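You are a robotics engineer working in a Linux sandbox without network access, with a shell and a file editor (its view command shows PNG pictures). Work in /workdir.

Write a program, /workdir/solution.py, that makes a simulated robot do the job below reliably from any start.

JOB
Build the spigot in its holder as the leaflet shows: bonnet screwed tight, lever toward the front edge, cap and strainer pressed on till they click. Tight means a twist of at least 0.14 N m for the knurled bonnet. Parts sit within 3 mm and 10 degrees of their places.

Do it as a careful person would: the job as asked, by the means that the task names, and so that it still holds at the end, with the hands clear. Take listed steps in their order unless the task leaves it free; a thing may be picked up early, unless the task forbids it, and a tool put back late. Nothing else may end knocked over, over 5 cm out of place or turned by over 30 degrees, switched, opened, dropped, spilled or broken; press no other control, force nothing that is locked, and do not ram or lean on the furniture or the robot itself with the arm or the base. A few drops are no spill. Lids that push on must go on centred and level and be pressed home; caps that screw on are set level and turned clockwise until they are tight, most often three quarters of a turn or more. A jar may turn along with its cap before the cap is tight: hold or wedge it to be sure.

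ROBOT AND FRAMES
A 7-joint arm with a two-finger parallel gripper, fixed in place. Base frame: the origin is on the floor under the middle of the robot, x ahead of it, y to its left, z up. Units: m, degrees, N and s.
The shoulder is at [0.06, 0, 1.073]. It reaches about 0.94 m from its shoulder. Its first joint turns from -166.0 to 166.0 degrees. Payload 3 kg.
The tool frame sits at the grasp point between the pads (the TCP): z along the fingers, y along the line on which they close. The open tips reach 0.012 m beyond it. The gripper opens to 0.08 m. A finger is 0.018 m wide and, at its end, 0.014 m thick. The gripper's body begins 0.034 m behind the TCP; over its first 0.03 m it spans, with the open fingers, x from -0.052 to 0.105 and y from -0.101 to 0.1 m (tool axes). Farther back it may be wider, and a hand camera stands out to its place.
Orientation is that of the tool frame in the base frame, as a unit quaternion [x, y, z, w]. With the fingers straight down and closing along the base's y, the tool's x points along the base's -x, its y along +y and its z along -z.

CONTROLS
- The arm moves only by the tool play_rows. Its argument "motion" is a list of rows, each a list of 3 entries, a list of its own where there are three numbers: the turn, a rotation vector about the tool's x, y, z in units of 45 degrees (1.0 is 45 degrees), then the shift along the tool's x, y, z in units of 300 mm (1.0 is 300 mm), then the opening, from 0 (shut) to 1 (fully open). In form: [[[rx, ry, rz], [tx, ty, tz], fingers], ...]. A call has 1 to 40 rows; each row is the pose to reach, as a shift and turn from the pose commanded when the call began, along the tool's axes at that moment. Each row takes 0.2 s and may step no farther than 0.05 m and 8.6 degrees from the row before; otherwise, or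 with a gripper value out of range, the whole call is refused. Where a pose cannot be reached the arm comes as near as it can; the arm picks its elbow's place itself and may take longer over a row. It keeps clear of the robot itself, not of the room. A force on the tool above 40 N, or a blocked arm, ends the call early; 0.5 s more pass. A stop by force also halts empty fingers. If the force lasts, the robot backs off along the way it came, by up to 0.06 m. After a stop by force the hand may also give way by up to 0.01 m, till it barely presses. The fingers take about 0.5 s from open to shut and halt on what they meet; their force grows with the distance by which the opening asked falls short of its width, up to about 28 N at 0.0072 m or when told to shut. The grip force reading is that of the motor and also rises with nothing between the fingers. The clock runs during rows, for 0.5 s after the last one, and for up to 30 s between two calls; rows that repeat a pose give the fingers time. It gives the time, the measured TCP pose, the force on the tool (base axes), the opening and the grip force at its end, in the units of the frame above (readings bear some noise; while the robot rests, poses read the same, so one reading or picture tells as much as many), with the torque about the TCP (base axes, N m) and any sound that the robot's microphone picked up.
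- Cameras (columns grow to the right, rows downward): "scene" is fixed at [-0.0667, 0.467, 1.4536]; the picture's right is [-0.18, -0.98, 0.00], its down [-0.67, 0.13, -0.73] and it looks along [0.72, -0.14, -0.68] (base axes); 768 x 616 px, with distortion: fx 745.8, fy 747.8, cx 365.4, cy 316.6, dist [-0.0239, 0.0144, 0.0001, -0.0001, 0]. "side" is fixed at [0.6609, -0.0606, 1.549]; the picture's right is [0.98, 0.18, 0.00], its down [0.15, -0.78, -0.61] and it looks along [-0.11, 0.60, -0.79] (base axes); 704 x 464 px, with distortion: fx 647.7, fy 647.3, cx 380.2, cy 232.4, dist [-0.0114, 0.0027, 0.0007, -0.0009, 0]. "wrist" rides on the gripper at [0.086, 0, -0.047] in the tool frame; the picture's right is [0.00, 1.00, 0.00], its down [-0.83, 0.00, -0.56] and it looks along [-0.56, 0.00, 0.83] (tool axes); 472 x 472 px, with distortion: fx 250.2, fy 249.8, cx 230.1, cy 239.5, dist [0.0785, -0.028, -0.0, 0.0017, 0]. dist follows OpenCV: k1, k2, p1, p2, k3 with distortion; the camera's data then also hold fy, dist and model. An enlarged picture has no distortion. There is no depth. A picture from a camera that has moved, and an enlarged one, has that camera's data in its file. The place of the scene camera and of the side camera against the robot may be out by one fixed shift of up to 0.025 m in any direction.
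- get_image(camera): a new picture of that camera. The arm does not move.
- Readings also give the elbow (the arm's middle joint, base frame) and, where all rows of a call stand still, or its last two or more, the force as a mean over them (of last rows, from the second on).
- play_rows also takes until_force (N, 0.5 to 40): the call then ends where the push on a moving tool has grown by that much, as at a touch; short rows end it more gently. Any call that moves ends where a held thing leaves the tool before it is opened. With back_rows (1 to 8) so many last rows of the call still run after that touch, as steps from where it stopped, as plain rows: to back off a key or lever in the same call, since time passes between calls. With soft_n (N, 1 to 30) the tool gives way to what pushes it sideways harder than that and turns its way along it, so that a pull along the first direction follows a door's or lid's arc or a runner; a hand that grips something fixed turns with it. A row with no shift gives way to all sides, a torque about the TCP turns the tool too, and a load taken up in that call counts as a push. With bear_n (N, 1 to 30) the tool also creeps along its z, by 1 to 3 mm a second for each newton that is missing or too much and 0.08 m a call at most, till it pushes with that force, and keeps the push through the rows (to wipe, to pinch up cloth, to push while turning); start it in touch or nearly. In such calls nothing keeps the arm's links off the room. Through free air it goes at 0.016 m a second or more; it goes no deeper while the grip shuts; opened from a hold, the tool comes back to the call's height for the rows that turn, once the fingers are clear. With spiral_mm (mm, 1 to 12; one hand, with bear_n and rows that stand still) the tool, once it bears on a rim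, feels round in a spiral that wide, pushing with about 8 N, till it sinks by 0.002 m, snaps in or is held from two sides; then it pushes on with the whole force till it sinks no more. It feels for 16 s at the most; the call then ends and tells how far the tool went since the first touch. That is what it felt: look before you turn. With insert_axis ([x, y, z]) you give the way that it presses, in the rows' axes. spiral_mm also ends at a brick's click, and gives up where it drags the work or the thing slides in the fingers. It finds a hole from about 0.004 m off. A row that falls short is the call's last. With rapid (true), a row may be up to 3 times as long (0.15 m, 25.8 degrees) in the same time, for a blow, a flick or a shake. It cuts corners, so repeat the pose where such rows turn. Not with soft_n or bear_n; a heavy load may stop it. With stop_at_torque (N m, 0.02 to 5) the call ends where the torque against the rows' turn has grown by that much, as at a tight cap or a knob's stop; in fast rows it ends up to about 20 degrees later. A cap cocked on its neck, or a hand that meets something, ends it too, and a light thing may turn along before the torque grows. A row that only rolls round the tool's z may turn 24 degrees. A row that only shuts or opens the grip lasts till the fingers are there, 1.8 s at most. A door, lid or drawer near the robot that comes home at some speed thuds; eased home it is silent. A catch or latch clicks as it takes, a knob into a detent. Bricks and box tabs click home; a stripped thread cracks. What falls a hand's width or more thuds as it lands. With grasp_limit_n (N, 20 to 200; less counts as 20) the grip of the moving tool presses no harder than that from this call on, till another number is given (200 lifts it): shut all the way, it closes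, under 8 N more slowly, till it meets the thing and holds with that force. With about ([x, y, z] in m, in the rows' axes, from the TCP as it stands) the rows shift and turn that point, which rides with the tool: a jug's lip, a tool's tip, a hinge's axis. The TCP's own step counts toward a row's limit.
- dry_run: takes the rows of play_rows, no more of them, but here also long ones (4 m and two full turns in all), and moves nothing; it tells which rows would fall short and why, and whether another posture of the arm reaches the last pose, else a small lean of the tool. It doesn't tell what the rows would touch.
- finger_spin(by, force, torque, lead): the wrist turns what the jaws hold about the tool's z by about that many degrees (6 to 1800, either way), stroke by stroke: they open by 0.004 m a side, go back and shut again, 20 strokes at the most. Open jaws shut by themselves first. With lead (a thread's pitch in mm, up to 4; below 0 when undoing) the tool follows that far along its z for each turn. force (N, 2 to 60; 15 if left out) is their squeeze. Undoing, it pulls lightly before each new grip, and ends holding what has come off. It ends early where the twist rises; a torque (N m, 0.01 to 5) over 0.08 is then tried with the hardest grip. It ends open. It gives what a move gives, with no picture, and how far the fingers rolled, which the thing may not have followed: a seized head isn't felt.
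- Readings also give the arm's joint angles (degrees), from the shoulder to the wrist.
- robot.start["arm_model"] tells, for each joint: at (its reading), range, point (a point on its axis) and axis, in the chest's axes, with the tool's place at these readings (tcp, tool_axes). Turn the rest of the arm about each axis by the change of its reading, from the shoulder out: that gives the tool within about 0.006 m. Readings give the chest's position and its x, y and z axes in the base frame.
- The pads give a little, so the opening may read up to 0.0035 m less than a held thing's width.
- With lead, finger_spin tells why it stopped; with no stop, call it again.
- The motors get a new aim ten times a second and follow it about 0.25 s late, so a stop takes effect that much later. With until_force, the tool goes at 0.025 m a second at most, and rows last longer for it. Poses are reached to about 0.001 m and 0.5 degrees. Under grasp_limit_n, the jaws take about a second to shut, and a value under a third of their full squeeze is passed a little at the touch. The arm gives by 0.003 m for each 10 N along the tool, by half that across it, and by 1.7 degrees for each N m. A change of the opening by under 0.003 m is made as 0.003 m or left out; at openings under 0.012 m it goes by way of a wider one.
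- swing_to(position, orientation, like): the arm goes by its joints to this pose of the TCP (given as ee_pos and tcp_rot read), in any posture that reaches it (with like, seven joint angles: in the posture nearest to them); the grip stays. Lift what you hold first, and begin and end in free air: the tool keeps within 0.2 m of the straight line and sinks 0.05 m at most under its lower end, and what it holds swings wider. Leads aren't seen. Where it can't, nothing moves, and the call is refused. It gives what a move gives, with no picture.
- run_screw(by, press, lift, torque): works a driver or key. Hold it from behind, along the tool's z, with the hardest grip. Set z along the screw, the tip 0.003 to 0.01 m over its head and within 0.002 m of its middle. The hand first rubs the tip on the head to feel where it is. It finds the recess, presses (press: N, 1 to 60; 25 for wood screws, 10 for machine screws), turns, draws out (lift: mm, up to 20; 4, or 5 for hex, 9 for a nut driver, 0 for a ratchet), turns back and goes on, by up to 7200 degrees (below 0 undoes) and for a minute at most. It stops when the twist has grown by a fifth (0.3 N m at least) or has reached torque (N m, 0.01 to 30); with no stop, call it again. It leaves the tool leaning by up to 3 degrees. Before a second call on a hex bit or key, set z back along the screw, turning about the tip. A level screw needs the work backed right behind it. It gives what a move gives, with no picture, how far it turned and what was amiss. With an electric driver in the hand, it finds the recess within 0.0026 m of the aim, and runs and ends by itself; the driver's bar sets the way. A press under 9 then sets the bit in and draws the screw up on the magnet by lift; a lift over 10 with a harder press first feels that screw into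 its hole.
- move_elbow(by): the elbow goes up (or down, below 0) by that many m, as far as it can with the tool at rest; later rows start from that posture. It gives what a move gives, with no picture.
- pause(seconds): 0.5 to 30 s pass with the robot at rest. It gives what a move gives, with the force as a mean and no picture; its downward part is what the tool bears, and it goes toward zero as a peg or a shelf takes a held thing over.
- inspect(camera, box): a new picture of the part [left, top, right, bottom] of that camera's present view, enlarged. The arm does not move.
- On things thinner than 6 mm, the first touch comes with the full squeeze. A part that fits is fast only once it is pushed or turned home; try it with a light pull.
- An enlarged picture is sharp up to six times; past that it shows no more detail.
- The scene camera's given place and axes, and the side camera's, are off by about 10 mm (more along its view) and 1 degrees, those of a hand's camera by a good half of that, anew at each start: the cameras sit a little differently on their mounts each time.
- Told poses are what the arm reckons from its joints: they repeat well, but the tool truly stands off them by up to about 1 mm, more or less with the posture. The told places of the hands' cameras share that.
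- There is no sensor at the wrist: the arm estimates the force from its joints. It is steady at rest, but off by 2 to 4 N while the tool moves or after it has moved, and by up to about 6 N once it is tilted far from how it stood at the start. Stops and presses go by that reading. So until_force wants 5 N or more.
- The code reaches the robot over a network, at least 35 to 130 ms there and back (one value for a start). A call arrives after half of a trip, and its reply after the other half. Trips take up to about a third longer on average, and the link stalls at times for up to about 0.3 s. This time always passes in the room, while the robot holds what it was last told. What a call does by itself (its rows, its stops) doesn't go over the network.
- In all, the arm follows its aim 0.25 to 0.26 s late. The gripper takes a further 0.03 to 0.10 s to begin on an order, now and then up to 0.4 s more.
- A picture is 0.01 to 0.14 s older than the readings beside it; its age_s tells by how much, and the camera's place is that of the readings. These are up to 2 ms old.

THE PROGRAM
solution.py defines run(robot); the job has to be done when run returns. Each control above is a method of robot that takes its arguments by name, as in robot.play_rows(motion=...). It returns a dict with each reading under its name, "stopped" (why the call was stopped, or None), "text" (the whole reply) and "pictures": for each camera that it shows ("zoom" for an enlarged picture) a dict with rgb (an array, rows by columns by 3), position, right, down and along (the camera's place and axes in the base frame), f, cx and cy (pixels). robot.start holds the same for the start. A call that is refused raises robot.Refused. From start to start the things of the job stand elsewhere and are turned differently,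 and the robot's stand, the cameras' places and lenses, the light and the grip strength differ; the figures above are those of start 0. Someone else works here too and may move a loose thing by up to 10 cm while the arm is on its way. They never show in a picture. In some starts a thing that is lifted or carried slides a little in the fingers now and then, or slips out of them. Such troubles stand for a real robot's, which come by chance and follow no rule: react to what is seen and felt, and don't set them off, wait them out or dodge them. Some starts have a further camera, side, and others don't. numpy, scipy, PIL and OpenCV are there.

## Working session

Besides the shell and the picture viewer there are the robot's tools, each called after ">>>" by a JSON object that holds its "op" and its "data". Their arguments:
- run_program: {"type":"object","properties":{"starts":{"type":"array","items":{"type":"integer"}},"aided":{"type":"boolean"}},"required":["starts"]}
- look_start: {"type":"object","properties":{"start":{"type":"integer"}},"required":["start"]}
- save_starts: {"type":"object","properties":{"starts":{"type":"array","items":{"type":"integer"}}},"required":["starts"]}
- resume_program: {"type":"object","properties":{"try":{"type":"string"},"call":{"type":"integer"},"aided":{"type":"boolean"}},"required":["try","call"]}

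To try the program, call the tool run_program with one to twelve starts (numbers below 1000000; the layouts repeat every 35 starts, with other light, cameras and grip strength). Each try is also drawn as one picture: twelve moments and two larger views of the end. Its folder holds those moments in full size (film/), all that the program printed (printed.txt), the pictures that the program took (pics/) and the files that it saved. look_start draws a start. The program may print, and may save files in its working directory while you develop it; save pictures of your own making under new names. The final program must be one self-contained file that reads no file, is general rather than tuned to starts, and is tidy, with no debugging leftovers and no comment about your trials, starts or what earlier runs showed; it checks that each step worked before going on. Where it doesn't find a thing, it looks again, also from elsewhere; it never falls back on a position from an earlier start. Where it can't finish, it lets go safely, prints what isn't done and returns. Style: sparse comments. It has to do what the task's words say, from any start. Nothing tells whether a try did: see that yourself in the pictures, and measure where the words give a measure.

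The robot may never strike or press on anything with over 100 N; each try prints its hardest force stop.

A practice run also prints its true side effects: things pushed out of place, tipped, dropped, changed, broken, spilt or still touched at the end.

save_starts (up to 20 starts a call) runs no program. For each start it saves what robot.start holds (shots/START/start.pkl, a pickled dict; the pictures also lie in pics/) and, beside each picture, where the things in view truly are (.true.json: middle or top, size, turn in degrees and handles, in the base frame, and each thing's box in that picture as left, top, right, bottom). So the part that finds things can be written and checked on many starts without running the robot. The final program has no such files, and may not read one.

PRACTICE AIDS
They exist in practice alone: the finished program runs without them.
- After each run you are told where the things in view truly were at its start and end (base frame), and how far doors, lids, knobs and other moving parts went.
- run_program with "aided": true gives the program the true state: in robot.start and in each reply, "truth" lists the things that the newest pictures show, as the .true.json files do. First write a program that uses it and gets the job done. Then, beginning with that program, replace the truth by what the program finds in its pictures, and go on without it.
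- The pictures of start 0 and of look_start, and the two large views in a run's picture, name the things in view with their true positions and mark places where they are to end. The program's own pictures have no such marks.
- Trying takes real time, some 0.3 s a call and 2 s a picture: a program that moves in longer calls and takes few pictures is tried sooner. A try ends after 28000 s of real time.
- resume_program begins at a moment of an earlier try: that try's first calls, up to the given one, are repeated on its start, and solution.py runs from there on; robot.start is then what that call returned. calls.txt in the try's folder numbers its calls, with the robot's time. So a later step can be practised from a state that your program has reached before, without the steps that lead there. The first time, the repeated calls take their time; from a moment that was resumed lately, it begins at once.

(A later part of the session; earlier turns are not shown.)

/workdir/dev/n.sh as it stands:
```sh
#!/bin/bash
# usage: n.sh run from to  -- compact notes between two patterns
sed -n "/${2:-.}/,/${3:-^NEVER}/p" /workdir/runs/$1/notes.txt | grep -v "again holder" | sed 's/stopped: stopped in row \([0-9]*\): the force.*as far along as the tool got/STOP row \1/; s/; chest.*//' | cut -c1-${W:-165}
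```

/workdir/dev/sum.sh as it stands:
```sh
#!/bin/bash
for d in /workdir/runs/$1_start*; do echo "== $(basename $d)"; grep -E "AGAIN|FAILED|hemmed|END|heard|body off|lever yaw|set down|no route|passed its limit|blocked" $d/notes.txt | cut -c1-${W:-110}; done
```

>>> {"op": "run_program", "data": {"starts": [20,34,39,52,57,60,66,62,65,58,49,55], "aided": true}}

```text
start 20: the program ran to its end; ended at 686 s after 479 calls; force stops 0; side effects: none; picture: runs/060_start20/film.png
truly, at the start (base frame, m): spigot body middle [0.224, 0.603, 0.758], turned -131.0 degrees; valve liner middle [0.241, 0.402, 0.755], turned 94.0 degrees; valve core middle [0.387, 0.386, 0.773], turned 166.0 degrees; stem seal middle [0.58, 0.696, 0.755], turned -9.0 degrees; spigot lever middle [0.562, 0.51, 0.746], turned -94.0 degrees; shank gasket middle [0.571, 0.642, 0.762], turned -99.0 degrees; knurled bonnet middle [0.416, 0.675, 0.75], turned -31.0 degrees; stem cap middle [0.593, 0.422, 0.748], turned -11.0 degrees; mesh strainer middle [0.566, 0.585, 0.757], turned 157.0 degrees; gift bottle middle [0.123, 0.465, 0.812], turned -25.0 degrees; carrying handle middle [-0.045, 0.426, 0.761], turned 90.0 degrees; handle rest middle [-0.045, 0.425, 0.749], turned 0.0 degrees; gift bottle middle [0.123, 0.55, 0.812], turned 0.0 degrees; carrier base middle [-0.045, 0.545, 0.746], turned 0.0 degrees; gift bottle middle [0.123, 0.635, 0.812], turned 25.0 degrees; handle knob middle [-0.105, 0.65, 0.75], turned 0.0 degrees
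truly, at the end (base frame, m): spigot body middle [0.433, 0.555, 0.792], turned 0.0 degrees; valve liner middle [0.433, 0.555, 0.793], turned 90.0 degrees; valve core middle [0.433, 0.555, 0.811], turned -177.0 degrees; stem seal middle [0.433, 0.555, 0.811], turned 100.0 degrees; spigot lever middle [0.434, 0.534, 0.828], turned 3.0 degrees; shank gasket middle [0.463, 0.555, 0.792], turned -90.0 degrees; knurled bonnet middle [0.433, 0.555, 0.812], turned 6.0 degrees; stem cap middle [0.433, 0.555, 0.843], turned 8.0 degrees; mesh strainer middle [0.5, 0.555, 0.792], turned -91.0 degrees; gift bottle middle [0.123, 0.465, 0.812], turned -25.0 degrees; gift bottle middle [0.123, 0.55, 0.812], turned 0.0 degrees; gift bottle middle [0.123, 0.635, 0.812], turned 25.0 degrees; parts rest middle [0.571, 0.641, 0.748], turned -9.0 degrees
OK []

start 34: the program ran to its end; ended at 800 s after 492 calls; force stops 0; side effects: none; picture: runs/060_start34/film.png
truly, at the start (base frame, m): spigot body middle [0.416, 0.401, 0.758], turned 18.0 degrees; valve liner middle [0.606, 0.471, 0.755], turned 120.0 degrees; valve core middle [0.408, 0.554, 0.773], turned -14.0 degrees; stem seal middle [0.675, 0.552, 0.755], turned 22.0 degrees; spigot lever middle [0.439, 0.476, 0.746], turned 59.0 degrees; shank gasket middle [0.695, 0.501, 0.762], turned -68.0 degrees; knurled bonnet middle [0.466, 0.565, 0.75], turned 17.0 degrees; stem cap middle [0.598, 0.356, 0.748], turned -65.0 degrees; mesh strainer middle [0.72, 0.449, 0.757], turned -172.0 degrees; gift bottle middle [0.223, 0.415, 0.812], turned -25.0 degrees; carrying handle middle [0.055, 0.376, 0.761], turned 90.0 degrees; gift bottle middle [0.223, 0.5, 0.812], turned 0.0 degrees; handle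 rest middle [0.055, 0.375, 0.749], turned 0.0 degrees; carrier base middle [0.055, 0.495, 0.746], turned 0.0 degrees; gift bottle middle [0.223, 0.585, 0.812], turned 25.0 degrees
truly, at the end (base frame, m): spigot body middle [0.534, 0.505, 0.792], turned 0.0 degrees; valve liner middle [0.534, 0.505, 0.794], turned 88.0 degrees; valve core middle [0.534, 0.504, 0.811], turned -4.0 degrees; stem seal middle [0.534, 0.504, 0.811], turned 26.0 degrees; spigot lever middle [0.533, 0.483, 0.829], turned -4.0 degrees; shank gasket middle [0.564, 0.505, 0.792], turned -90.0 degrees; knurled bonnet middle [0.534, 0.505, 0.812], turned -57.0 degrees; stem cap middle [0.534, 0.504, 0.843], turned -60.0 degrees; mesh strainer middle [0.601, 0.504, 0.792], turned 90.0 degrees; gift bottle middle [0.223, 0.415, 0.812], turned -25.0 degrees; gift bottle middle [0.223, 0.5, 0.812], turned 0.0 degrees; gift bottle middle [0.223, 0.585, 0.812], turned 25.0 degrees; parts rest middle [0.695, 0.5, 0.748], turned 22.0 degrees; carrying handle middle [0.055, 0.376, 0.761], turned 90.0 degrees
OK []

start 39: the program ran to its end; ended at 640 s after 442 calls; force stops 1, the hardest at 40 N; side effects: none; picture: runs/060_start39/film.png
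truly, at the start (base frame, m): spigot body middle [0.597, 0.11, 0.758], turned 135.0 degrees; valve liner middle [0.656, 0.196, 0.755], turned -154.0 degrees; valve core middle [0.698, 0.318, 0.773], turned -46.0 degrees; stem seal middle [0.94, 0.046, 0.755], turned -54.0 degrees; spigot lever middle [0.75, -0.047, 0.746], turned 36.0 degrees; shank gasket middle [0.896, 0.013, 0.762], turned -144.0 degrees; knurled bonnet middle [0.701, 0.233, 0.75], turned -36.0 degrees; stem cap middle [0.746, -0.137, 0.748], turned -35.0 degrees; mesh strainer middle [0.853, -0.024, 0.757], turned 113.0 degrees; gift bottle middle [0.486, 0.242, 0.812], turned -70.0 degrees; gift bottle middle [0.547, 0.302, 0.812], turned -45.0 degrees; gift bottle middle [0.607, 0.362, 0.812], turned -20.0 degrees; carrying handle middle [0.34, 0.333, 0.761], turned 45.0 degrees; handle rest middle [0.339, 0.332, 0.749], turned -45.0 degrees; carrier base middle [0.424, 0.417, 0.746], turned -45.0 degrees; handle knob middle [0.456, 0.534, 0.75], turned -45.0 degrees
truly, at the end (base frame, m): spigot body middle [0.77, 0.085, 0.792], turned -45.0 degrees; valve liner middle [0.77, 0.085, 0.793], turned -135.0 degrees; valve core middle [0.77, 0.085, 0.811], turned -44.0 degrees; stem seal middle [0.77, 0.085, 0.811], turned 46.0 degrees; spigot lever middle [0.756, 0.069, 0.829], turned -44.0 degrees; shank gasket middle [0.792, 0.064, 0.791], turned 45.0 degrees; knurled bonnet middle [0.77, 0.085, 0.812], turned -55.0 degrees; stem cap middle [0.77, 0.085, 0.843], turned -14.0 degrees; mesh strainer middle [0.818, 0.038, 0.792], turned 46.0 degrees; gift bottle middle [0.486, 0.242, 0.812], turned -70.0 degrees; gift bottle middle [0.547, 0.302, 0.812], turned -45.0 degrees; gift bottle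 middle [0.607, 0.362, 0.812], turned -20.0 degrees; carrying handle middle [0.34, 0.333, 0.761], turned 45.0 degrees
OK []

start 52: the program ran to its end; ended at 723 s after 442 calls; force stops 0; side effects: none; picture: runs/060_start52/film.png
truly, at the start (base frame, m): spigot body middle [0.459, 0.383, 0.758], turned 90.0 degrees; valve liner middle [0.645, 0.342, 0.755], turned 144.0 degrees; valve core middle [0.629, 0.39, 0.773], turned -40.0 degrees; stem seal middle [0.748, 0.546, 0.755], turned -6.0 degrees; spigot lever middle [0.537, 0.369, 0.746], turned -12.0 degrees; shank gasket middle [0.742, 0.492, 0.762], turned -96.0 degrees; knurled bonnet middle [0.475, 0.493, 0.75], turned 29.0 degrees; stem cap middle [0.697, 0.351, 0.748], turned -108.0 degrees; mesh strainer middle [0.741, 0.434, 0.757], turned 161.0 degrees; gift bottle middle [0.273, 0.415, 0.812], turned -25.0 degrees
truly, at the end (base frame, m): spigot body middle [0.583, 0.505, 0.792], turned 0.0 degrees; valve liner middle [0.583, 0.505, 0.793], turned -180.0 degrees; valve core middle [0.583, 0.505, 0.811], turned -1.0 degrees; stem seal middle [0.584, 0.505, 0.811], turned -116.0 degrees; spigot lever middle [0.583, 0.484, 0.829], turned -1.0 degrees; shank gasket middle [0.613, 0.505, 0.792], turned 90.0 degrees; knurled bonnet middle [0.583, 0.505, 0.812], turned -19.0 degrees; stem cap middle [0.583, 0.505, 0.843], turned -100.0 degrees; mesh strainer middle [0.65, 0.505, 0.792], turned 90.0 degrees; gift bottle middle [0.273, 0.415, 0.812], turned -25.0 degrees; gift bottle middle [0.273, 0.5, 0.812], turned 0.0 degrees; gift bottle middle [0.273, 0.585, 0.812], turned 25.0 degrees; carrying handle middle [0.105, 0.376, 0.761], turned 90.0 degrees; handle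 rest middle [0.105, 0.375, 0.749], turned 0.0 degrees
OK []

start 57: the program ran to its end; ended at 1012 s after 570 calls; force stops 0; side effects: none; picture: runs/060_start57/film.png
truly, at the start (base frame, m): spigot body middle [0.677, 0.01, 0.758], turned -94.0 degrees; valve liner middle [0.777, -0.299, 0.755], turned 63.0 degrees; valve core middle [0.769, -0.156, 0.773], turned 14.0 degrees; stem seal middle [0.933, -0.057, 0.755], turned -52.0 degrees; spigot lever middle [0.667, -0.114, 0.746], turned -138.0 degrees; shank gasket middle [0.889, -0.09, 0.762], turned -142.0 degrees; knurled bonnet middle [0.753, 0.105, 0.75], turned -64.0 degrees; stem cap middle [0.721, -0.213, 0.748], turned -57.0 degrees; mesh strainer middle [0.847, -0.129, 0.757], turned 114.0 degrees
truly, at the end (base frame, m): spigot body middle [0.77, -0.055, 0.792], turned -45.0 degrees; valve liner middle [0.77, -0.055, 0.793], turned 45.0 degrees; valve core middle [0.77, -0.054, 0.811], turned 133.0 degrees; stem seal middle [0.77, -0.055, 0.811], turned -92.0 degrees; spigot lever middle [0.754, -0.069, 0.828], turned -47.0 degrees; shank gasket middle [0.791, -0.076, 0.791], turned 45.0 degrees; knurled bonnet middle [0.769, -0.055, 0.812], turned -151.0 degrees; stem cap middle [0.77, -0.054, 0.843], turned -51.0 degrees; mesh strainer middle [0.817, -0.102, 0.792], turned 45.0 degrees; gift bottle middle [0.486, 0.1, 0.812], turned -70.0 degrees; gift bottle middle [0.547, 0.161, 0.812], turned -45.0 degrees; gift bottle middle [0.607, 0.221, 0.812], turned -20.0 degrees; carrying handle middle [0.34, 0.192, 0.761], turned 45.0 degrees; handle rest middle [0.339, 0.191, 0.749], turned -45.0 degrees
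OK []

start 60: the program ran to its end; ended at 678 s after 448 calls; force stops 0; side effects: none; picture: runs/060_start60/film.png
truly, at the start (base frame, m): spigot body middle [0.225, 0.475, 0.758], turned 119.0 degrees; valve liner middle [0.373, 0.415, 0.755], turned -114.0 degrees; valve core middle [0.324, 0.458, 0.773], turned -101.0 degrees; stem seal middle [0.546, 0.725, 0.755], turned 18.0 degrees; spigot lever middle [0.486, 0.462, 0.746], turned 78.0 degrees; shank gasket middle [0.563, 0.672, 0.762], turned -72.0 degrees; knurled bonnet middle [0.308, 0.659, 0.75], turned 35.0 degrees; stem cap middle [0.592, 0.483, 0.748], turned -6.0 degrees; mesh strainer middle [0.584, 0.619, 0.757], turned -176.0 degrees; gift bottle middle [0.123, 0.515, 0.812], turned -25.0 degrees; gift bottle middle [0.123, 0.6, 0.812], turned 0.0 degrees; gift bottle middle [0.123, 0.685, 0.812], turned 25.0 degrees; carrying handle middle [-0.045, 0.476, 0.761], turned 90.0 degrees; handle rest middle [-0.045, 0.475, 0.749], turned 0.0 degrees; carrier base middle [-0.045, 0.595, 0.746], turned 0.0 degrees
truly, at the end (base frame, m): spigot body middle [0.433, 0.605, 0.792], turned 0.0 degrees; valve liner middle [0.433, 0.605, 0.793], turned -90.0 degrees; valve core middle [0.433, 0.605, 0.811], turned -177.0 degrees; stem seal middle [0.433, 0.604, 0.811], turned 130.0 degrees; spigot lever middle [0.434, 0.583, 0.829], turned 3.0 degrees; shank gasket middle [0.463, 0.605, 0.792], turned 90.0 degrees; knurled bonnet middle [0.433, 0.605, 0.812], turned 30.0 degrees; stem cap middle [0.433, 0.605, 0.843], turned 22.0 degrees; mesh strainer middle [0.5, 0.605, 0.792], turned 90.0 degrees; gift bottle middle [0.123, 0.515, 0.812], turned -25.0 degrees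; gift bottle middle [0.123, 0.6, 0.812], turned 0.0 degrees; gift bottle middle [0.123, 0.685, 0.812], turned 25.0 degrees
OK []

start 66: the program ran to its end; ended at 667 s after 404 calls; force stops 0; side effects: none; picture: runs/060_start66/film.png
truly, at the start (base frame, m): spigot body middle [0.215, 0.61, 0.758], turned 107.0 degrees; valve liner middle [0.331, 0.501, 0.755], turned 132.0 degrees; valve core middle [0.37, 0.424, 0.773], turned -69.0 degrees; stem seal middle [0.509, 0.721, 0.755], turned 0.0 degrees; spigot lever middle [0.44, 0.444, 0.746], turned -167.0 degrees; shank gasket middle [0.509, 0.666, 0.762], turned -90.0 degrees; knurled bonnet middle [0.425, 0.71, 0.75], turned -56.0 degrees; stem cap middle [0.485, 0.431, 0.748], turned -6.0 degrees; mesh strainer middle [0.514, 0.609, 0.757], turned 167.0 degrees; gift bottle middle [0.123, 0.515, 0.812], turned -25.0 degrees; gift bottle middle [0.123, 0.6, 0.812], turned 0.0 degrees; carrying handle middle [-0.045, 0.476, 0.761], turned 90.0 degrees; gift bottle middle [0.123, 0.685, 0.812], turned 25.0 degrees; handle rest middle [-0.045, 0.475, 0.749], turned 0.0 degrees; carrier base middle [-0.045, 0.595, 0.746], turned 0.0 degrees; handle knob middle [-0.105, 0.7, 0.75], turned 0.0 degrees
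truly, at the end (base frame, m): spigot body middle [0.434, 0.605, 0.792], turned 0.0 degrees; valve liner middle [0.434, 0.605, 0.793], turned -180.0 degrees; valve core middle [0.434, 0.605, 0.811], turned 2.0 degrees; stem seal middle [0.434, 0.605, 0.811], turned -136.0 degrees; spigot lever middle [0.436, 0.584, 0.828], turned 4.0 degrees; shank gasket middle [0.464, 0.605, 0.791], turned -90.0 degrees; knurled bonnet middle [0.434, 0.605, 0.812], turned 164.0 degrees; stem cap middle [0.434, 0.605, 0.843], turned -57.0 degrees; mesh strainer middle [0.501, 0.605, 0.792], turned 90.0 degrees; gift bottle middle [0.123, 0.515, 0.812], turned -25.0 degrees; gift bottle middle [0.123, 0.6, 0.812], turned 0.0 degrees; gift bottle middle [0.123, 0.685, 0.812], turned 25.0 degrees; parts rest middle [0.509, 0.665, 0.748], turned 0.0 degrees
OK []

start 62: the program ran to its end; ended at 645 s after 398 calls; force stops 0; side effects: none; picture: runs/060_start62/film.png
truly, at the start (base frame, m): spigot body middle [0.671, 0.307, 0.758], turned -68.0 degrees; valve liner middle [0.419, 0.094, 0.755], turned 109.0 degrees; valve core middle [0.369, 0.334, 0.773], turned -107.0 degrees; stem seal middle [0.663, 0.169, 0.755], turned -35.0 degrees; spigot lever middle [0.541, 0.167, 0.746], turned 32.0 degrees; shank gasket middle [0.632, 0.124, 0.762], turned -125.0 degrees; knurled bonnet middle [0.455, 0.328, 0.75], turned 60.0 degrees; stem cap middle [0.516, 0.067, 0.748], turned -61.0 degrees; mesh strainer middle [0.602, 0.075, 0.757], turned 131.0 degrees; parts rest middle [0.631, 0.123, 0.748], turned -35.0 degrees
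truly, at the end (base frame, m): spigot body middle [0.522, 0.263, 0.792], turned -45.0 degrees; valve liner middle [0.522, 0.263, 0.793], turned 135.0 degrees; valve core middle [0.522, 0.263, 0.811], turned -46.0 degrees; stem seal middle [0.522, 0.263, 0.811], turned 3.0 degrees; spigot lever middle [0.506, 0.249, 0.829], turned -46.0 degrees; shank gasket middle [0.543, 0.242, 0.792], turned -135.0 degrees; knurled bonnet middle [0.522, 0.263, 0.812], turned 25.0 degrees; stem cap middle [0.522, 0.263, 0.843], turned -47.0 degrees; mesh strainer middle [0.569, 0.216, 0.792], turned 47.0 degrees; parts rest middle [0.631, 0.123, 0.748], turned -35.0 degrees; gift bottle middle [0.299, 0.479, 0.812], turned -45.0 degrees; gift bottle middle [0.239, 0.419, 0.812], turned -70.0 degrees; gift bottle middle [0.359, 0.539, 0.812], turned -20.0 degrees; spigot leaflet middle [0.721, 0.538, 0.873], turned -48.0 degrees
OK []

start 65: the program ran to its end; ended at 739 s after 457 calls; force stops 0; side effects: none; picture: runs/060_start65/film.png
truly, at the start (base frame, m): spigot body middle [0.431, 0.364, 0.758], turned 165.0 degrees; valve liner middle [0.698, 0.271, 0.755], turned 91.0 degrees; valve core middle [0.59, 0.564, 0.773], turned 87.0 degrees; stem seal middle [0.699, 0.503, 0.755], turned -10.0 degrees; spigot lever middle [0.579, 0.329, 0.746], turned -128.0 degrees; shank gasket middle [0.689, 0.449, 0.762], turned -100.0 degrees; knurled bonnet middle [0.43, 0.47, 0.75], turned -30.0 degrees; stem cap middle [0.652, 0.308, 0.748], turned -171.0 degrees; mesh strainer middle [0.685, 0.392, 0.757], turned 157.0 degrees
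truly, at the end (base frame, m): spigot body middle [0.533, 0.455, 0.792], turned -1.0 degrees; valve liner middle [0.533, 0.455, 0.793], turned 89.0 degrees; valve core middle [0.533, 0.455, 0.811], turned 179.0 degrees; stem seal middle [0.533, 0.454, 0.811], turned 28.0 degrees; spigot lever middle [0.532, 0.434, 0.829], turned -1.0 degrees; shank gasket middle [0.563, 0.455, 0.792], turned -91.0 degrees; knurled bonnet middle [0.533, 0.455, 0.812], turned -82.0 degrees; stem cap middle [0.533, 0.455, 0.843], turned -162.0 degrees; mesh strainer middle [0.6, 0.454, 0.792], turned -91.0 degrees; gift bottle middle [0.223, 0.365, 0.812], turned -25.0 degrees; gift bottle middle [0.223, 0.45, 0.812], turned 0.0 degrees; gift bottle middle [0.223, 0.535, 0.812], turned 25.0 degrees; parts rest middle [0.69, 0.448, 0.748], turned -9.0 degrees
OK []

start 58: the program ran to its end; ended at 580 s after 401 calls; force stops 0; side effects: none; picture: runs/060_start58/film.png
truly, at the start (base frame, m): spigot body middle [0.342, 0.43, 0.758], turned -87.0 degrees; valve liner middle [0.59, 0.466, 0.755], turned 16.0 degrees; valve core middle [0.306, 0.516, 0.773], turned -52.0 degrees; stem seal middle [0.511, 0.656, 0.755], turned -21.0 degrees; spigot lever middle [0.452, 0.459, 0.746], turned 77.0 degrees; shank gasket middle [0.491, 0.605, 0.762], turned -111.0 degrees; knurled bonnet middle [0.246, 0.578, 0.75], turned 84.0 degrees; stem cap middle [0.419, 0.394, 0.748], turned -16.0 degrees; mesh strainer middle [0.475, 0.55, 0.757], turned 146.0 degrees; gift bottle middle [0.073, 0.55, 0.812], turned 0.0 degrees; gift bottle middle [0.073, 0.465, 0.812], turned -25.0 degrees; gift bottle middle [0.073, 0.635, 0.812], turned 25.0 degrees; carrying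 handle middle [-0.095, 0.426, 0.761], turned 90.0 degrees; carrier base middle [-0.095, 0.545, 0.746], turned 0.0 degrees; handle rest middle [-0.095, 0.425, 0.749], turned 0.0 degrees; spigot leaflet middle [0.315, 0.83, 0.873], turned 7.0 degrees
truly, at the end (base frame, m): spigot body middle [0.383, 0.555, 0.792], turned 1.0 degrees; valve liner middle [0.383, 0.556, 0.793], turned 1.0 degrees; valve core middle [0.383, 0.556, 0.811], turned -2.0 degrees; stem seal middle [0.383, 0.556, 0.811], turned 67.0 degrees; spigot lever middle [0.382, 0.534, 0.829], turned -2.0 degrees; shank gasket middle [0.413, 0.556, 0.791], turned -89.0 degrees; knurled bonnet middle [0.383, 0.555, 0.812], turned 80.0 degrees; stem cap middle [0.383, 0.556, 0.843], turned -3.0 degrees; mesh strainer middle [0.45, 0.556, 0.792], turned -90.0 degrees; gift bottle middle [0.073, 0.465, 0.812], turned -25.0 degrees; gift bottle middle [0.073, 0.55, 0.812], turned 0.0 degrees; parts rest middle [0.491, 0.604, 0.748], turned -21.0 degrees; gift bottle middle [0.073, 0.635, 0.812], turned 25.0 degrees
OK []

start 49: the program ran to its end; ended at 671 s after 442 calls; force stops 0; side effects: none; picture: runs/060_start49/film.png
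truly, at the start (base frame, m): spigot body middle [0.048, 0.653, 0.758], turned 12.0 degrees; valve liner middle [0.16, 0.639, 0.755], turned -30.0 degrees; valve core middle [0.067, 0.561, 0.773], turned -139.0 degrees; stem seal middle [0.359, 0.805, 0.755], turned 11.0 degrees; spigot lever middle [0.286, 0.555, 0.746], turned 88.0 degrees; shank gasket middle [0.37, 0.751, 0.762], turned -79.0 degrees; knurled bonnet middle [0.097, 0.728, 0.75], turned -42.0 degrees; stem cap middle [0.403, 0.586, 0.748], turned -18.0 degrees; mesh strainer middle [0.385, 0.696, 0.757], turned 178.0 degrees; gift bottle middle [-0.077, 0.615, 0.812], turned -25.0 degrees; gift bottle middle [-0.077, 0.7, 0.812], turned 0.0 degrees; carrying handle middle [-0.245, 0.576, 0.761], turned 90.0 degrees; handle rest middle [-0.245, 0.575, 0.749], turned 0.0 degrees; gift bottle middle [-0.077, 0.785, 0.812], turned 25.0 degrees; carrier base middle [-0.245, 0.695, 0.746], turned 0.0 degrees
truly, at the end (base frame, m): spigot body middle [0.234, 0.705, 0.792], turned 0.0 degrees; valve liner middle [0.234, 0.706, 0.793], turned -1.0 degrees; valve core middle [0.234, 0.706, 0.811], turned 178.0 degrees; stem seal middle [0.235, 0.705, 0.811], turned -95.0 degrees; spigot lever middle [0.234, 0.684, 0.829], turned -2.0 degrees; shank gasket middle [0.264, 0.706, 0.791], turned 90.0 degrees; knurled bonnet middle [0.234, 0.705, 0.812], turned -48.0 degrees; stem cap middle [0.234, 0.706, 0.843], turned -9.0 degrees; mesh strainer middle [0.301, 0.705, 0.792], turned 101.0 degrees; gift bottle middle [-0.077, 0.615, 0.812], turned -25.0 degrees; gift bottle middle [-0.077, 0.7, 0.812], turned 0.0 degrees; parts rest middle [0.37, 0.751, 0.748], turned 11.0 degrees
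OK []

start 55: the program ran to its end; ended at 672 s after 226 calls; force stops 0; side effects: none; picture: runs/060_start55/film.png
truly, at the start (base frame, m): spigot body middle [0.224, 0.603, 0.758], turned -131.0 degrees; valve liner middle [0.241, 0.402, 0.755], turned 94.0 degrees; valve core middle [0.387, 0.386, 0.773], turned 166.0 degrees; stem seal middle [0.58, 0.696, 0.755], turned -9.0 degrees; spigot lever middle [0.562, 0.51, 0.746], turned -94.0 degrees; shank gasket middle [0.571, 0.642, 0.762], turned -99.0 degrees; knurled bonnet middle [0.416, 0.675, 0.75], turned -31.0 degrees; stem cap middle [0.593, 0.422, 0.748], turned -11.0 degrees; mesh strainer middle [0.567, 0.585, 0.757], turned 157.0 degrees; gift bottle middle [0.123, 0.465, 0.812], turned -25.0 degrees; gift bottle middle [0.123, 0.55, 0.812], turned 0.0 degrees; gift bottle middle [0.123, 0.635, 0.812], turned 25.0 degrees; carrying handle middle [-0.045, 0.426, 0.761], turned 90.0 degrees; handle rest middle [-0.045, 0.425, 0.749], turned 0.0 degrees; carrier base middle [-0.045, 0.545, 0.746], turned 0.0 degrees
truly, at the end (base frame, m): spigot body middle [0.179, 0.646, 0.757], turned -118.0 degrees; valve liner middle [0.241, 0.402, 0.755], turned 94.0 degrees; valve core middle [0.387, 0.386, 0.773], turned 166.0 degrees; stem seal middle [0.317, 0.47, 0.742], turned 100.0 degrees; spigot lever middle [0.562, 0.51, 0.746], turned -94.0 degrees; shank gasket middle [0.571, 0.642, 0.762], turned -100.0 degrees; knurled bonnet middle [0.416, 0.675, 0.75], turned -31.0 degrees; stem cap middle [0.593, 0.422, 0.748], turned -11.0 degrees; mesh strainer middle [0.567, 0.585, 0.757], turned 157.0 degrees; gift bottle middle [0.123, 0.465, 0.812], turned -25.0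 degrees; gift bottle middle [0.123, 0.55, 0.812], turned 0.0 degrees; gift bottle middle [0.122, 0.635, 0.812], turned 25.0 degrees; parts rest middle [0.571, 0.641, 0.748], turned -9.0 degrees
FAILED Unfinished('the body has left the fingers')
```

```bash
cd /workdir; dev/sum.sh 060 | grep -v -E "heard|body off|lever yaw"; W=200 dev/n.sh 060_start55 "DONE prepare" "END" | grep -v -E "stayed|   try" | head -120
```

```text
== 060_start20
c36 hemmed in seal
c49 seal set down at [-120.0 -85.0 4.7 | z -0.144 0.058 0.988 yaw 159.2] settles [-120.0 -85.0 2.4 | z 0.001 -
c479 END cpu 165 real 1281
== 060_start34
c39 hemmed in strainer
c50 strainer set down at [-33.0 -157.1 11.5 | z -0.500 0.866 0.001 yaw -160.7] settles [-33.0 -157.1 11.5 | z 
c262 AGAIN the lever is not where it was
c385 gasket set down at [-160.0 -145.0 15.7 | z 0.986 -0.169 -0.001 yaw -99.9] settles [-160.0 -145.0 15.7 | z
c392 AGAIN the gasket would not go in
c492 END cpu 233 real 1438
== 060_start39
c38 hemmed in seal
c48 seal set down at [-20.0 -145.0 5.5 | z 0.040 -0.151 0.988 yaw 104.6] settles [-20.0 -145.0 2.5 | z 0.002 0
c52 seal set down at [-20.0 -145.0 3.8 | z 0.002 0.001 1.000 yaw -34.8] settles [-20.0 -145.0 2.5 | z 0.002 0.
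c184    stopped: stopped in row 4: the force on the tool passed its limit at 40 N (the readings are from after
c185 AGAIN the fingers met something beside the seal
c442 END cpu 153 real 1174
== 060_start49
c442 END cpu 190 real 1309
== 060_start52
c33 hemmed in strainer
c43 strainer set down at [-157.6 88.8 11.5 | z -0.171 -0.985 0.001 yaw -120.2] settles [-157.6 88.8 11.5 | z -
c273 AGAIN the lever has left the fingers
c442 END cpu 192 real 1332
== 060_start55
c36 hemmed in seal
c47 seal set down at [-120.0 -85.0 5.1 | z -0.144 0.055 0.988 yaw 159.8] settles [-120.0 -85.0 2.6 | z 0.002 0
c64 AGAIN the body has left the fingers
c83 AGAIN the body has left the fingers
c107 AGAIN the body has left the fingers
c130 AGAIN the body has left the fingers
c153 AGAIN the body has left the fingers
c177 AGAIN the body has left the fingers
c200 AGAIN the body has left the fingers
c223 AGAIN the body has left the fingers
c223 FAILED Traceback (most recent call last):
c226 END cpu 701 real 1710
== 060_start57
c37 hemmed in seal
c50 seal set down at [-160.0 -145.0 4.9 | z -0.015 -0.156 0.988 yaw 84.6] settles [-160.0 -145.0 2.6 | z 0.001
c57 hemmed in strainer
c67 core set down at [-140.0 -85.0 -0.8 | z 0.001 -0.000 1.000 yaw -110.1] settles [-140.0 -85.0 -0.8 | z 0.00
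c73 AGAIN the core was in the way of the strainer
c83 strainer set down at [-86.4 -128.6 11.6 | z -0.967 0.255 0.001 yaw -143.5] settles [-86.4 -128.6 11.6 | z 
c273 AGAIN the bonnet has left the fingers
c296 bonnet set down at [-149.9 5.0 25.9 | z -0.669 -0.668 -0.325 yaw 135.0] settles [-149.4 5.6 20.7 | z -0.7
c306 AGAIN the bonnet had to be set down first
c311 AGAIN the bonnet is not where it was
c334 bonnet set down at [-150.0 5.1 25.9 | z -0.663 -0.675 -0.325 yaw -15.3] settles [-149.4 5.7 20.7 | z -0.7
c341 AGAIN the bonnet had to be set down first
c346 AGAIN the bonnet is not where it was
c570 END cpu 357 real 1711
== 060_start58
c401 END cpu 121 real 1013
== 060_start60
c37 hemmed in seal
c49 seal set down at [-140.0 -45.0 5.3 | z -0.117 -0.103 0.988 yaw 40.4] settles [-140.0 -45.0 2.5 | z 0.001 0
c58 hemmed in strainer
c69 strainer set down at [-37.6 -111.2 11.5 | z -0.171 -0.985 0.000 yaw 174.7] settles [-37.6 -111.2 11.5 | z 
c448 END cpu 169 real 1296
== 060_start62
c44 AGAIN the body is not where it was
c398 END cpu 176 real 1209
== 060_start65
c62 AGAIN the liner is not where it was
c152 AGAIN the core has left the fingers
c357 AGAIN the gasket has left the fingers
c457 END cpu 253 real 1421
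== 060_start66
c404 END cpu 202 real 1301
c54 DONE prepare
c54 body plan lean 0 roll -140 G [-0.0 0.0 35.2 | z 0.000 -0.000 -1.000 yaw 165.0] 34.10
c56 body lies [224.9 601.8 739.5 | z -0.000 -0.001 1.000 yaw -130.4] 0.76 change [-0.88 -1.69 0.39 | 0.1 -0.0 -0.1] #27
c56 body plan lean 0 roll -140 G [-0.0 0.0 35.2 | z 0.000 -0.000 -1.000 yaw 165.0] 34.10
c59 body lies [225.0 601.9 739.7 | z -0.003 -0.002 1.000 yaw -130.5] 0.79 change [-0.14 0.01 -0.13 | 0.0 0.2 -0.1] #28
c63 in hand [-0.5 0.0 35.4 | z -0.006 -0.002 -1.000 yaw 164.9] 0.75 change [0.5, -0.2, -0.0] [0.0, 0.3, -0.2] open 32.60 23.20 #29
c63 body deliver lean 0 roll 71 drop 0.0
c64    stopped: stopped in row 3: the held thing left the tool; the commanded pose is now the measured one [0.8, 0.2, 0.6]
c64    stuck stopped in row 3: the held thing left the tool; the commanded pose is now the measured one [225.4 602.5 830.1 | z -0.001 0.002 -1.000 yaw 34.6] [440.7 575.4 847.3 | z 0.008 -0.004 -1.000 
c64 AGAIN the body has left the fingers
c67 spot [-260.00 75.00 14.00 | -0.0 0.1 -0.2] body 0.74 #31
c71 examined body [-262.74 95.75 0.55 | -0.0 0.1 -0.2] [194.9 636.9 756.5 | z -0.883 0.470 -0.003 yaw -118.0] 0.72 #32
c71 body plan lean 50 roll 91 G [6.2 3.1 -7.3 | z 0.000 -0.643 0.766 yaw 90.0] 44.10
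c77 body lies [194.9 636.3 756.4 | z -0.881 0.472 -0.001 yaw -118.2] 0.73 change [0.47 -0.02 -0.34 | -0.1 -0.1 -0.3] #34
c77 body plan lean 50 roll 91 G [6.2 3.1 -7.3 | z 0.000 -0.643 0.766 yaw 90.0] 44.10
c80 body lies [194.9 636.5 756.3 | z -0.881 0.473 -0.005 yaw -92.2] 0.75 change [-0.1 -0.5 0.2 | z -0.000 -0.004 1.000 yaw -87.0] #35
c83 AGAIN the body has left the fingers
c90 spot [-265.00 75.00 14.00 | -0.0 0.1 -0.2] body 0.53 #37
c91 spot [-250.43 89.04 17.41 | -0.0 0.1 -0.2] body 0.75 #38
c95 examined body [-262.69 95.72 0.55 | -0.0 0.1 -0.2] [194.9 636.8 756.2 | z -0.882 0.470 -0.002 yaw -118.1] 0.70 #39
c95 body plan lean 50 roll 91 G [6.2 3.1 -7.3 | z 0.000 -0.643 0.766 yaw 90.0] 44.10
c101 body lies [194.9 636.3 756.4 | z -0.882 0.472 -0.002 yaw -118.2] 0.73 change [0.47 0.23 -0.27 | -0.0 -0.1 -0.0] #41
c101 body plan lean 50 roll 91 G [6.2 3.1 -7.3 | z 0.000 -0.643 0.766 yaw 90.0] 44.10
c104 body lies [195.0 636.3 756.3 | z -0.881 0.473 -0.004 yaw 60.3] 0.78 change [-0.0 -0.6 -0.1 | z -0.001 -0.002 1.000 yaw -96.1] #42
c107 AGAIN the body has left the fingers
c114 spot [-260.00 70.00 14.00 | -0.0 0.1 -0.2] body 0.75 #44
c118 examined body [-262.61 95.75 0.55 | -0.0 0.1 -0.2] [194.8 636.7 756.0 | z -0.882 0.471 -0.003 yaw -118.1] 0.71 #45
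c118 body plan lean 50 roll 91 G [6.2 3.1 -7.3 | z 0.000 -0.643 0.766 yaw 90.0] 44.10
c124 body lies [195.1 636.5 756.4 | z -0.882 0.471 -0.001 yaw -118.1] 0.75 change [0.02 0.46 -0.35 | -0.1 -0.0 0.1] #47
c124 body plan lean 50 roll 91 G [6.2 3.1 -7.3 | z 0.000 -0.643 0.766 yaw 90.0] 44.10
c127 body lies [195.0 636.3 756.6 | z -0.881 0.472 -0.003 yaw 60.1] 0.74 change [0.3 -0.3 -0.0 | z -0.001 -0.002 1.000 yaw -93.1] #48
c130 AGAIN the body has left the fingers
c137 spot [-260.00 70.00 14.00 | -0.0 0.1 -0.2] body 0.76 #50
c141 examined body [-262.59 95.53 0.55 | -0.0 0.1 -0.2] [194.8 636.9 756.2 | z -0.882 0.471 -0.004 yaw -118.1] 0.73 #51
c141 body plan lean 50 roll 91 G [6.2 3.1 -7.3 | z 0.000 -0.643 0.766 yaw 90.0] 44.10
c147 body lies [194.9 636.6 756.3 | z -0.881 0.472 -0.001 yaw -118.2] 0.75 change [0.30 0.12 -0.24 | -0.1 -0.1 -0.1] #53
c147 body plan lean 50 roll 91 G [6.2 3.1 -7.3 | z 0.000 -0.643 0.766 yaw 90.0] 44.10
c150 body lies [194.8 636.5 756.6 | z -0.881 0.472 -0.003 yaw 60.2] 0.77 change [0.1 -0.2 0.0 | z 0.000 -0.001 1.000 yaw -92.9] #54
c153 AGAIN the body has left the fingers
c160 spot [-265.00 75.00 14.00 | -0.0 0.1 -0.2] body 0.53 #56
c161 spot [-250.33 89.05 17.45 | -0.0 0.1 -0.2] body 0.78 #57
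c165 examined body [-262.57 95.71 0.55 | -0.0 0.1 -0.2] [194.7 636.9 756.4 | z -0.882 0.471 -0.004 yaw -118.1] 0.71 #58
c165 body plan lean 50 roll 91 G [6.2 3.1 -7.3 | z 0.000 -0.643 0.766 yaw 90.0] 44.10
c171 body lies [195.1 636.6 756.5 | z -0.881 0.472 -0.003 yaw -118.2] 0.74 change [0.08 0.05 -0.41 | -0.1 -0.1 -0.0] #60
c171 body plan lean 50 roll 91 G [6.2 3.1 -7.3 | z 0.000 -0.643 0.766 yaw 90.0] 44.10
c174 body lies [194.8 636.5 756.3 | z -0.882 0.472 -0.002 yaw -107.4] 0.82 change [0.2 -0.6 0.1 | z 0.001 0.001 1.000 yaw -86.9] #61
c177 AGAIN the body has left the fingers
c184 spot [-260.00 70.00 14.00 | -0.0 0.1 -0.2] body 0.75 #63
c188 examined body [-262.34 95.63 0.55 | -0.0 0.1 -0.2] [195.0 637.0 756.4 | z -0.882 0.472 -0.003 yaw -118.1] 0.70 #64
c188 body plan lean 50 roll 91 G [6.2 3.1 -7.3 | z 0.000 -0.643 0.766 yaw 90.0] 44.10
c194 body lies [194.8 636.5 756.5 | z -0.881 0.473 -0.002 yaw -118.2] 0.72 change [0.52 0.20 -0.06 | -0.1 -0.1 -0.1] #66
c194 body plan lean 50 roll 91 G [6.2 3.1 -7.3 | z 0.000 -0.643 0.766 yaw 90.0] 44.10
c197 body lies [195.0 636.7 756.4 | z -0.881 0.473 -0.005 yaw 59.7] 0.78 change [-0.2 -0.5 -0.1 | z 0.000 -0.003 1.000 yaw -95.7] #67
c200 AGAIN the body has left the fingers
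c207 spot [-260.00 70.00 14.00 | -0.0 0.1 -0.2] body 0.74 #69
c211 examined body [-262.64 95.63 0.55 | -0.0 0.1 -0.2] [195.0 637.0 756.8 | z -0.883 0.470 -0.004 yaw -118.0] 0.70 #70
c211 body plan lean 50 roll 91 G [6.2 3.1 -7.3 | z 0.000 -0.643 0.766 yaw 90.0] 44.10
c217 body lies [194.9 636.4 756.5 | z -0.881 0.473 -0.003 yaw -118.2] 0.74 change [0.59 -0.28 -0.16 | -0.1 -0.2 -0.3] #72
c217 body plan lean 50 roll 91 G [6.2 3.1 -7.3 | z 0.000 -0.643 0.766 yaw 90.0] 44.10
c220 body lies [194.8 636.6 756.5 | z -0.881 0.473 -0.005 yaw 59.9] 0.79 change [-0.1 -0.5 0.1 | z 0.000 -0.002 1.000 yaw -95.8] #73
c223 AGAIN the body has left the fingers
c223 FAILED Traceback (most recent call last):
  File "solution.py", line 2210, in run
    job.build()
    ~~~~~~~~~^^
  File "solution.py", line 2130, in build
    self.persist(self.fit, name)
    ~~~~~~~~~~~~^^^^^^^^^^^^^^^^
  File "solution.py", line 2103, in persist
    raise Unfinished(reason)
<run_path>.Unfinished: the body has left the fingers

c226 END cpu 701 real 1710
```

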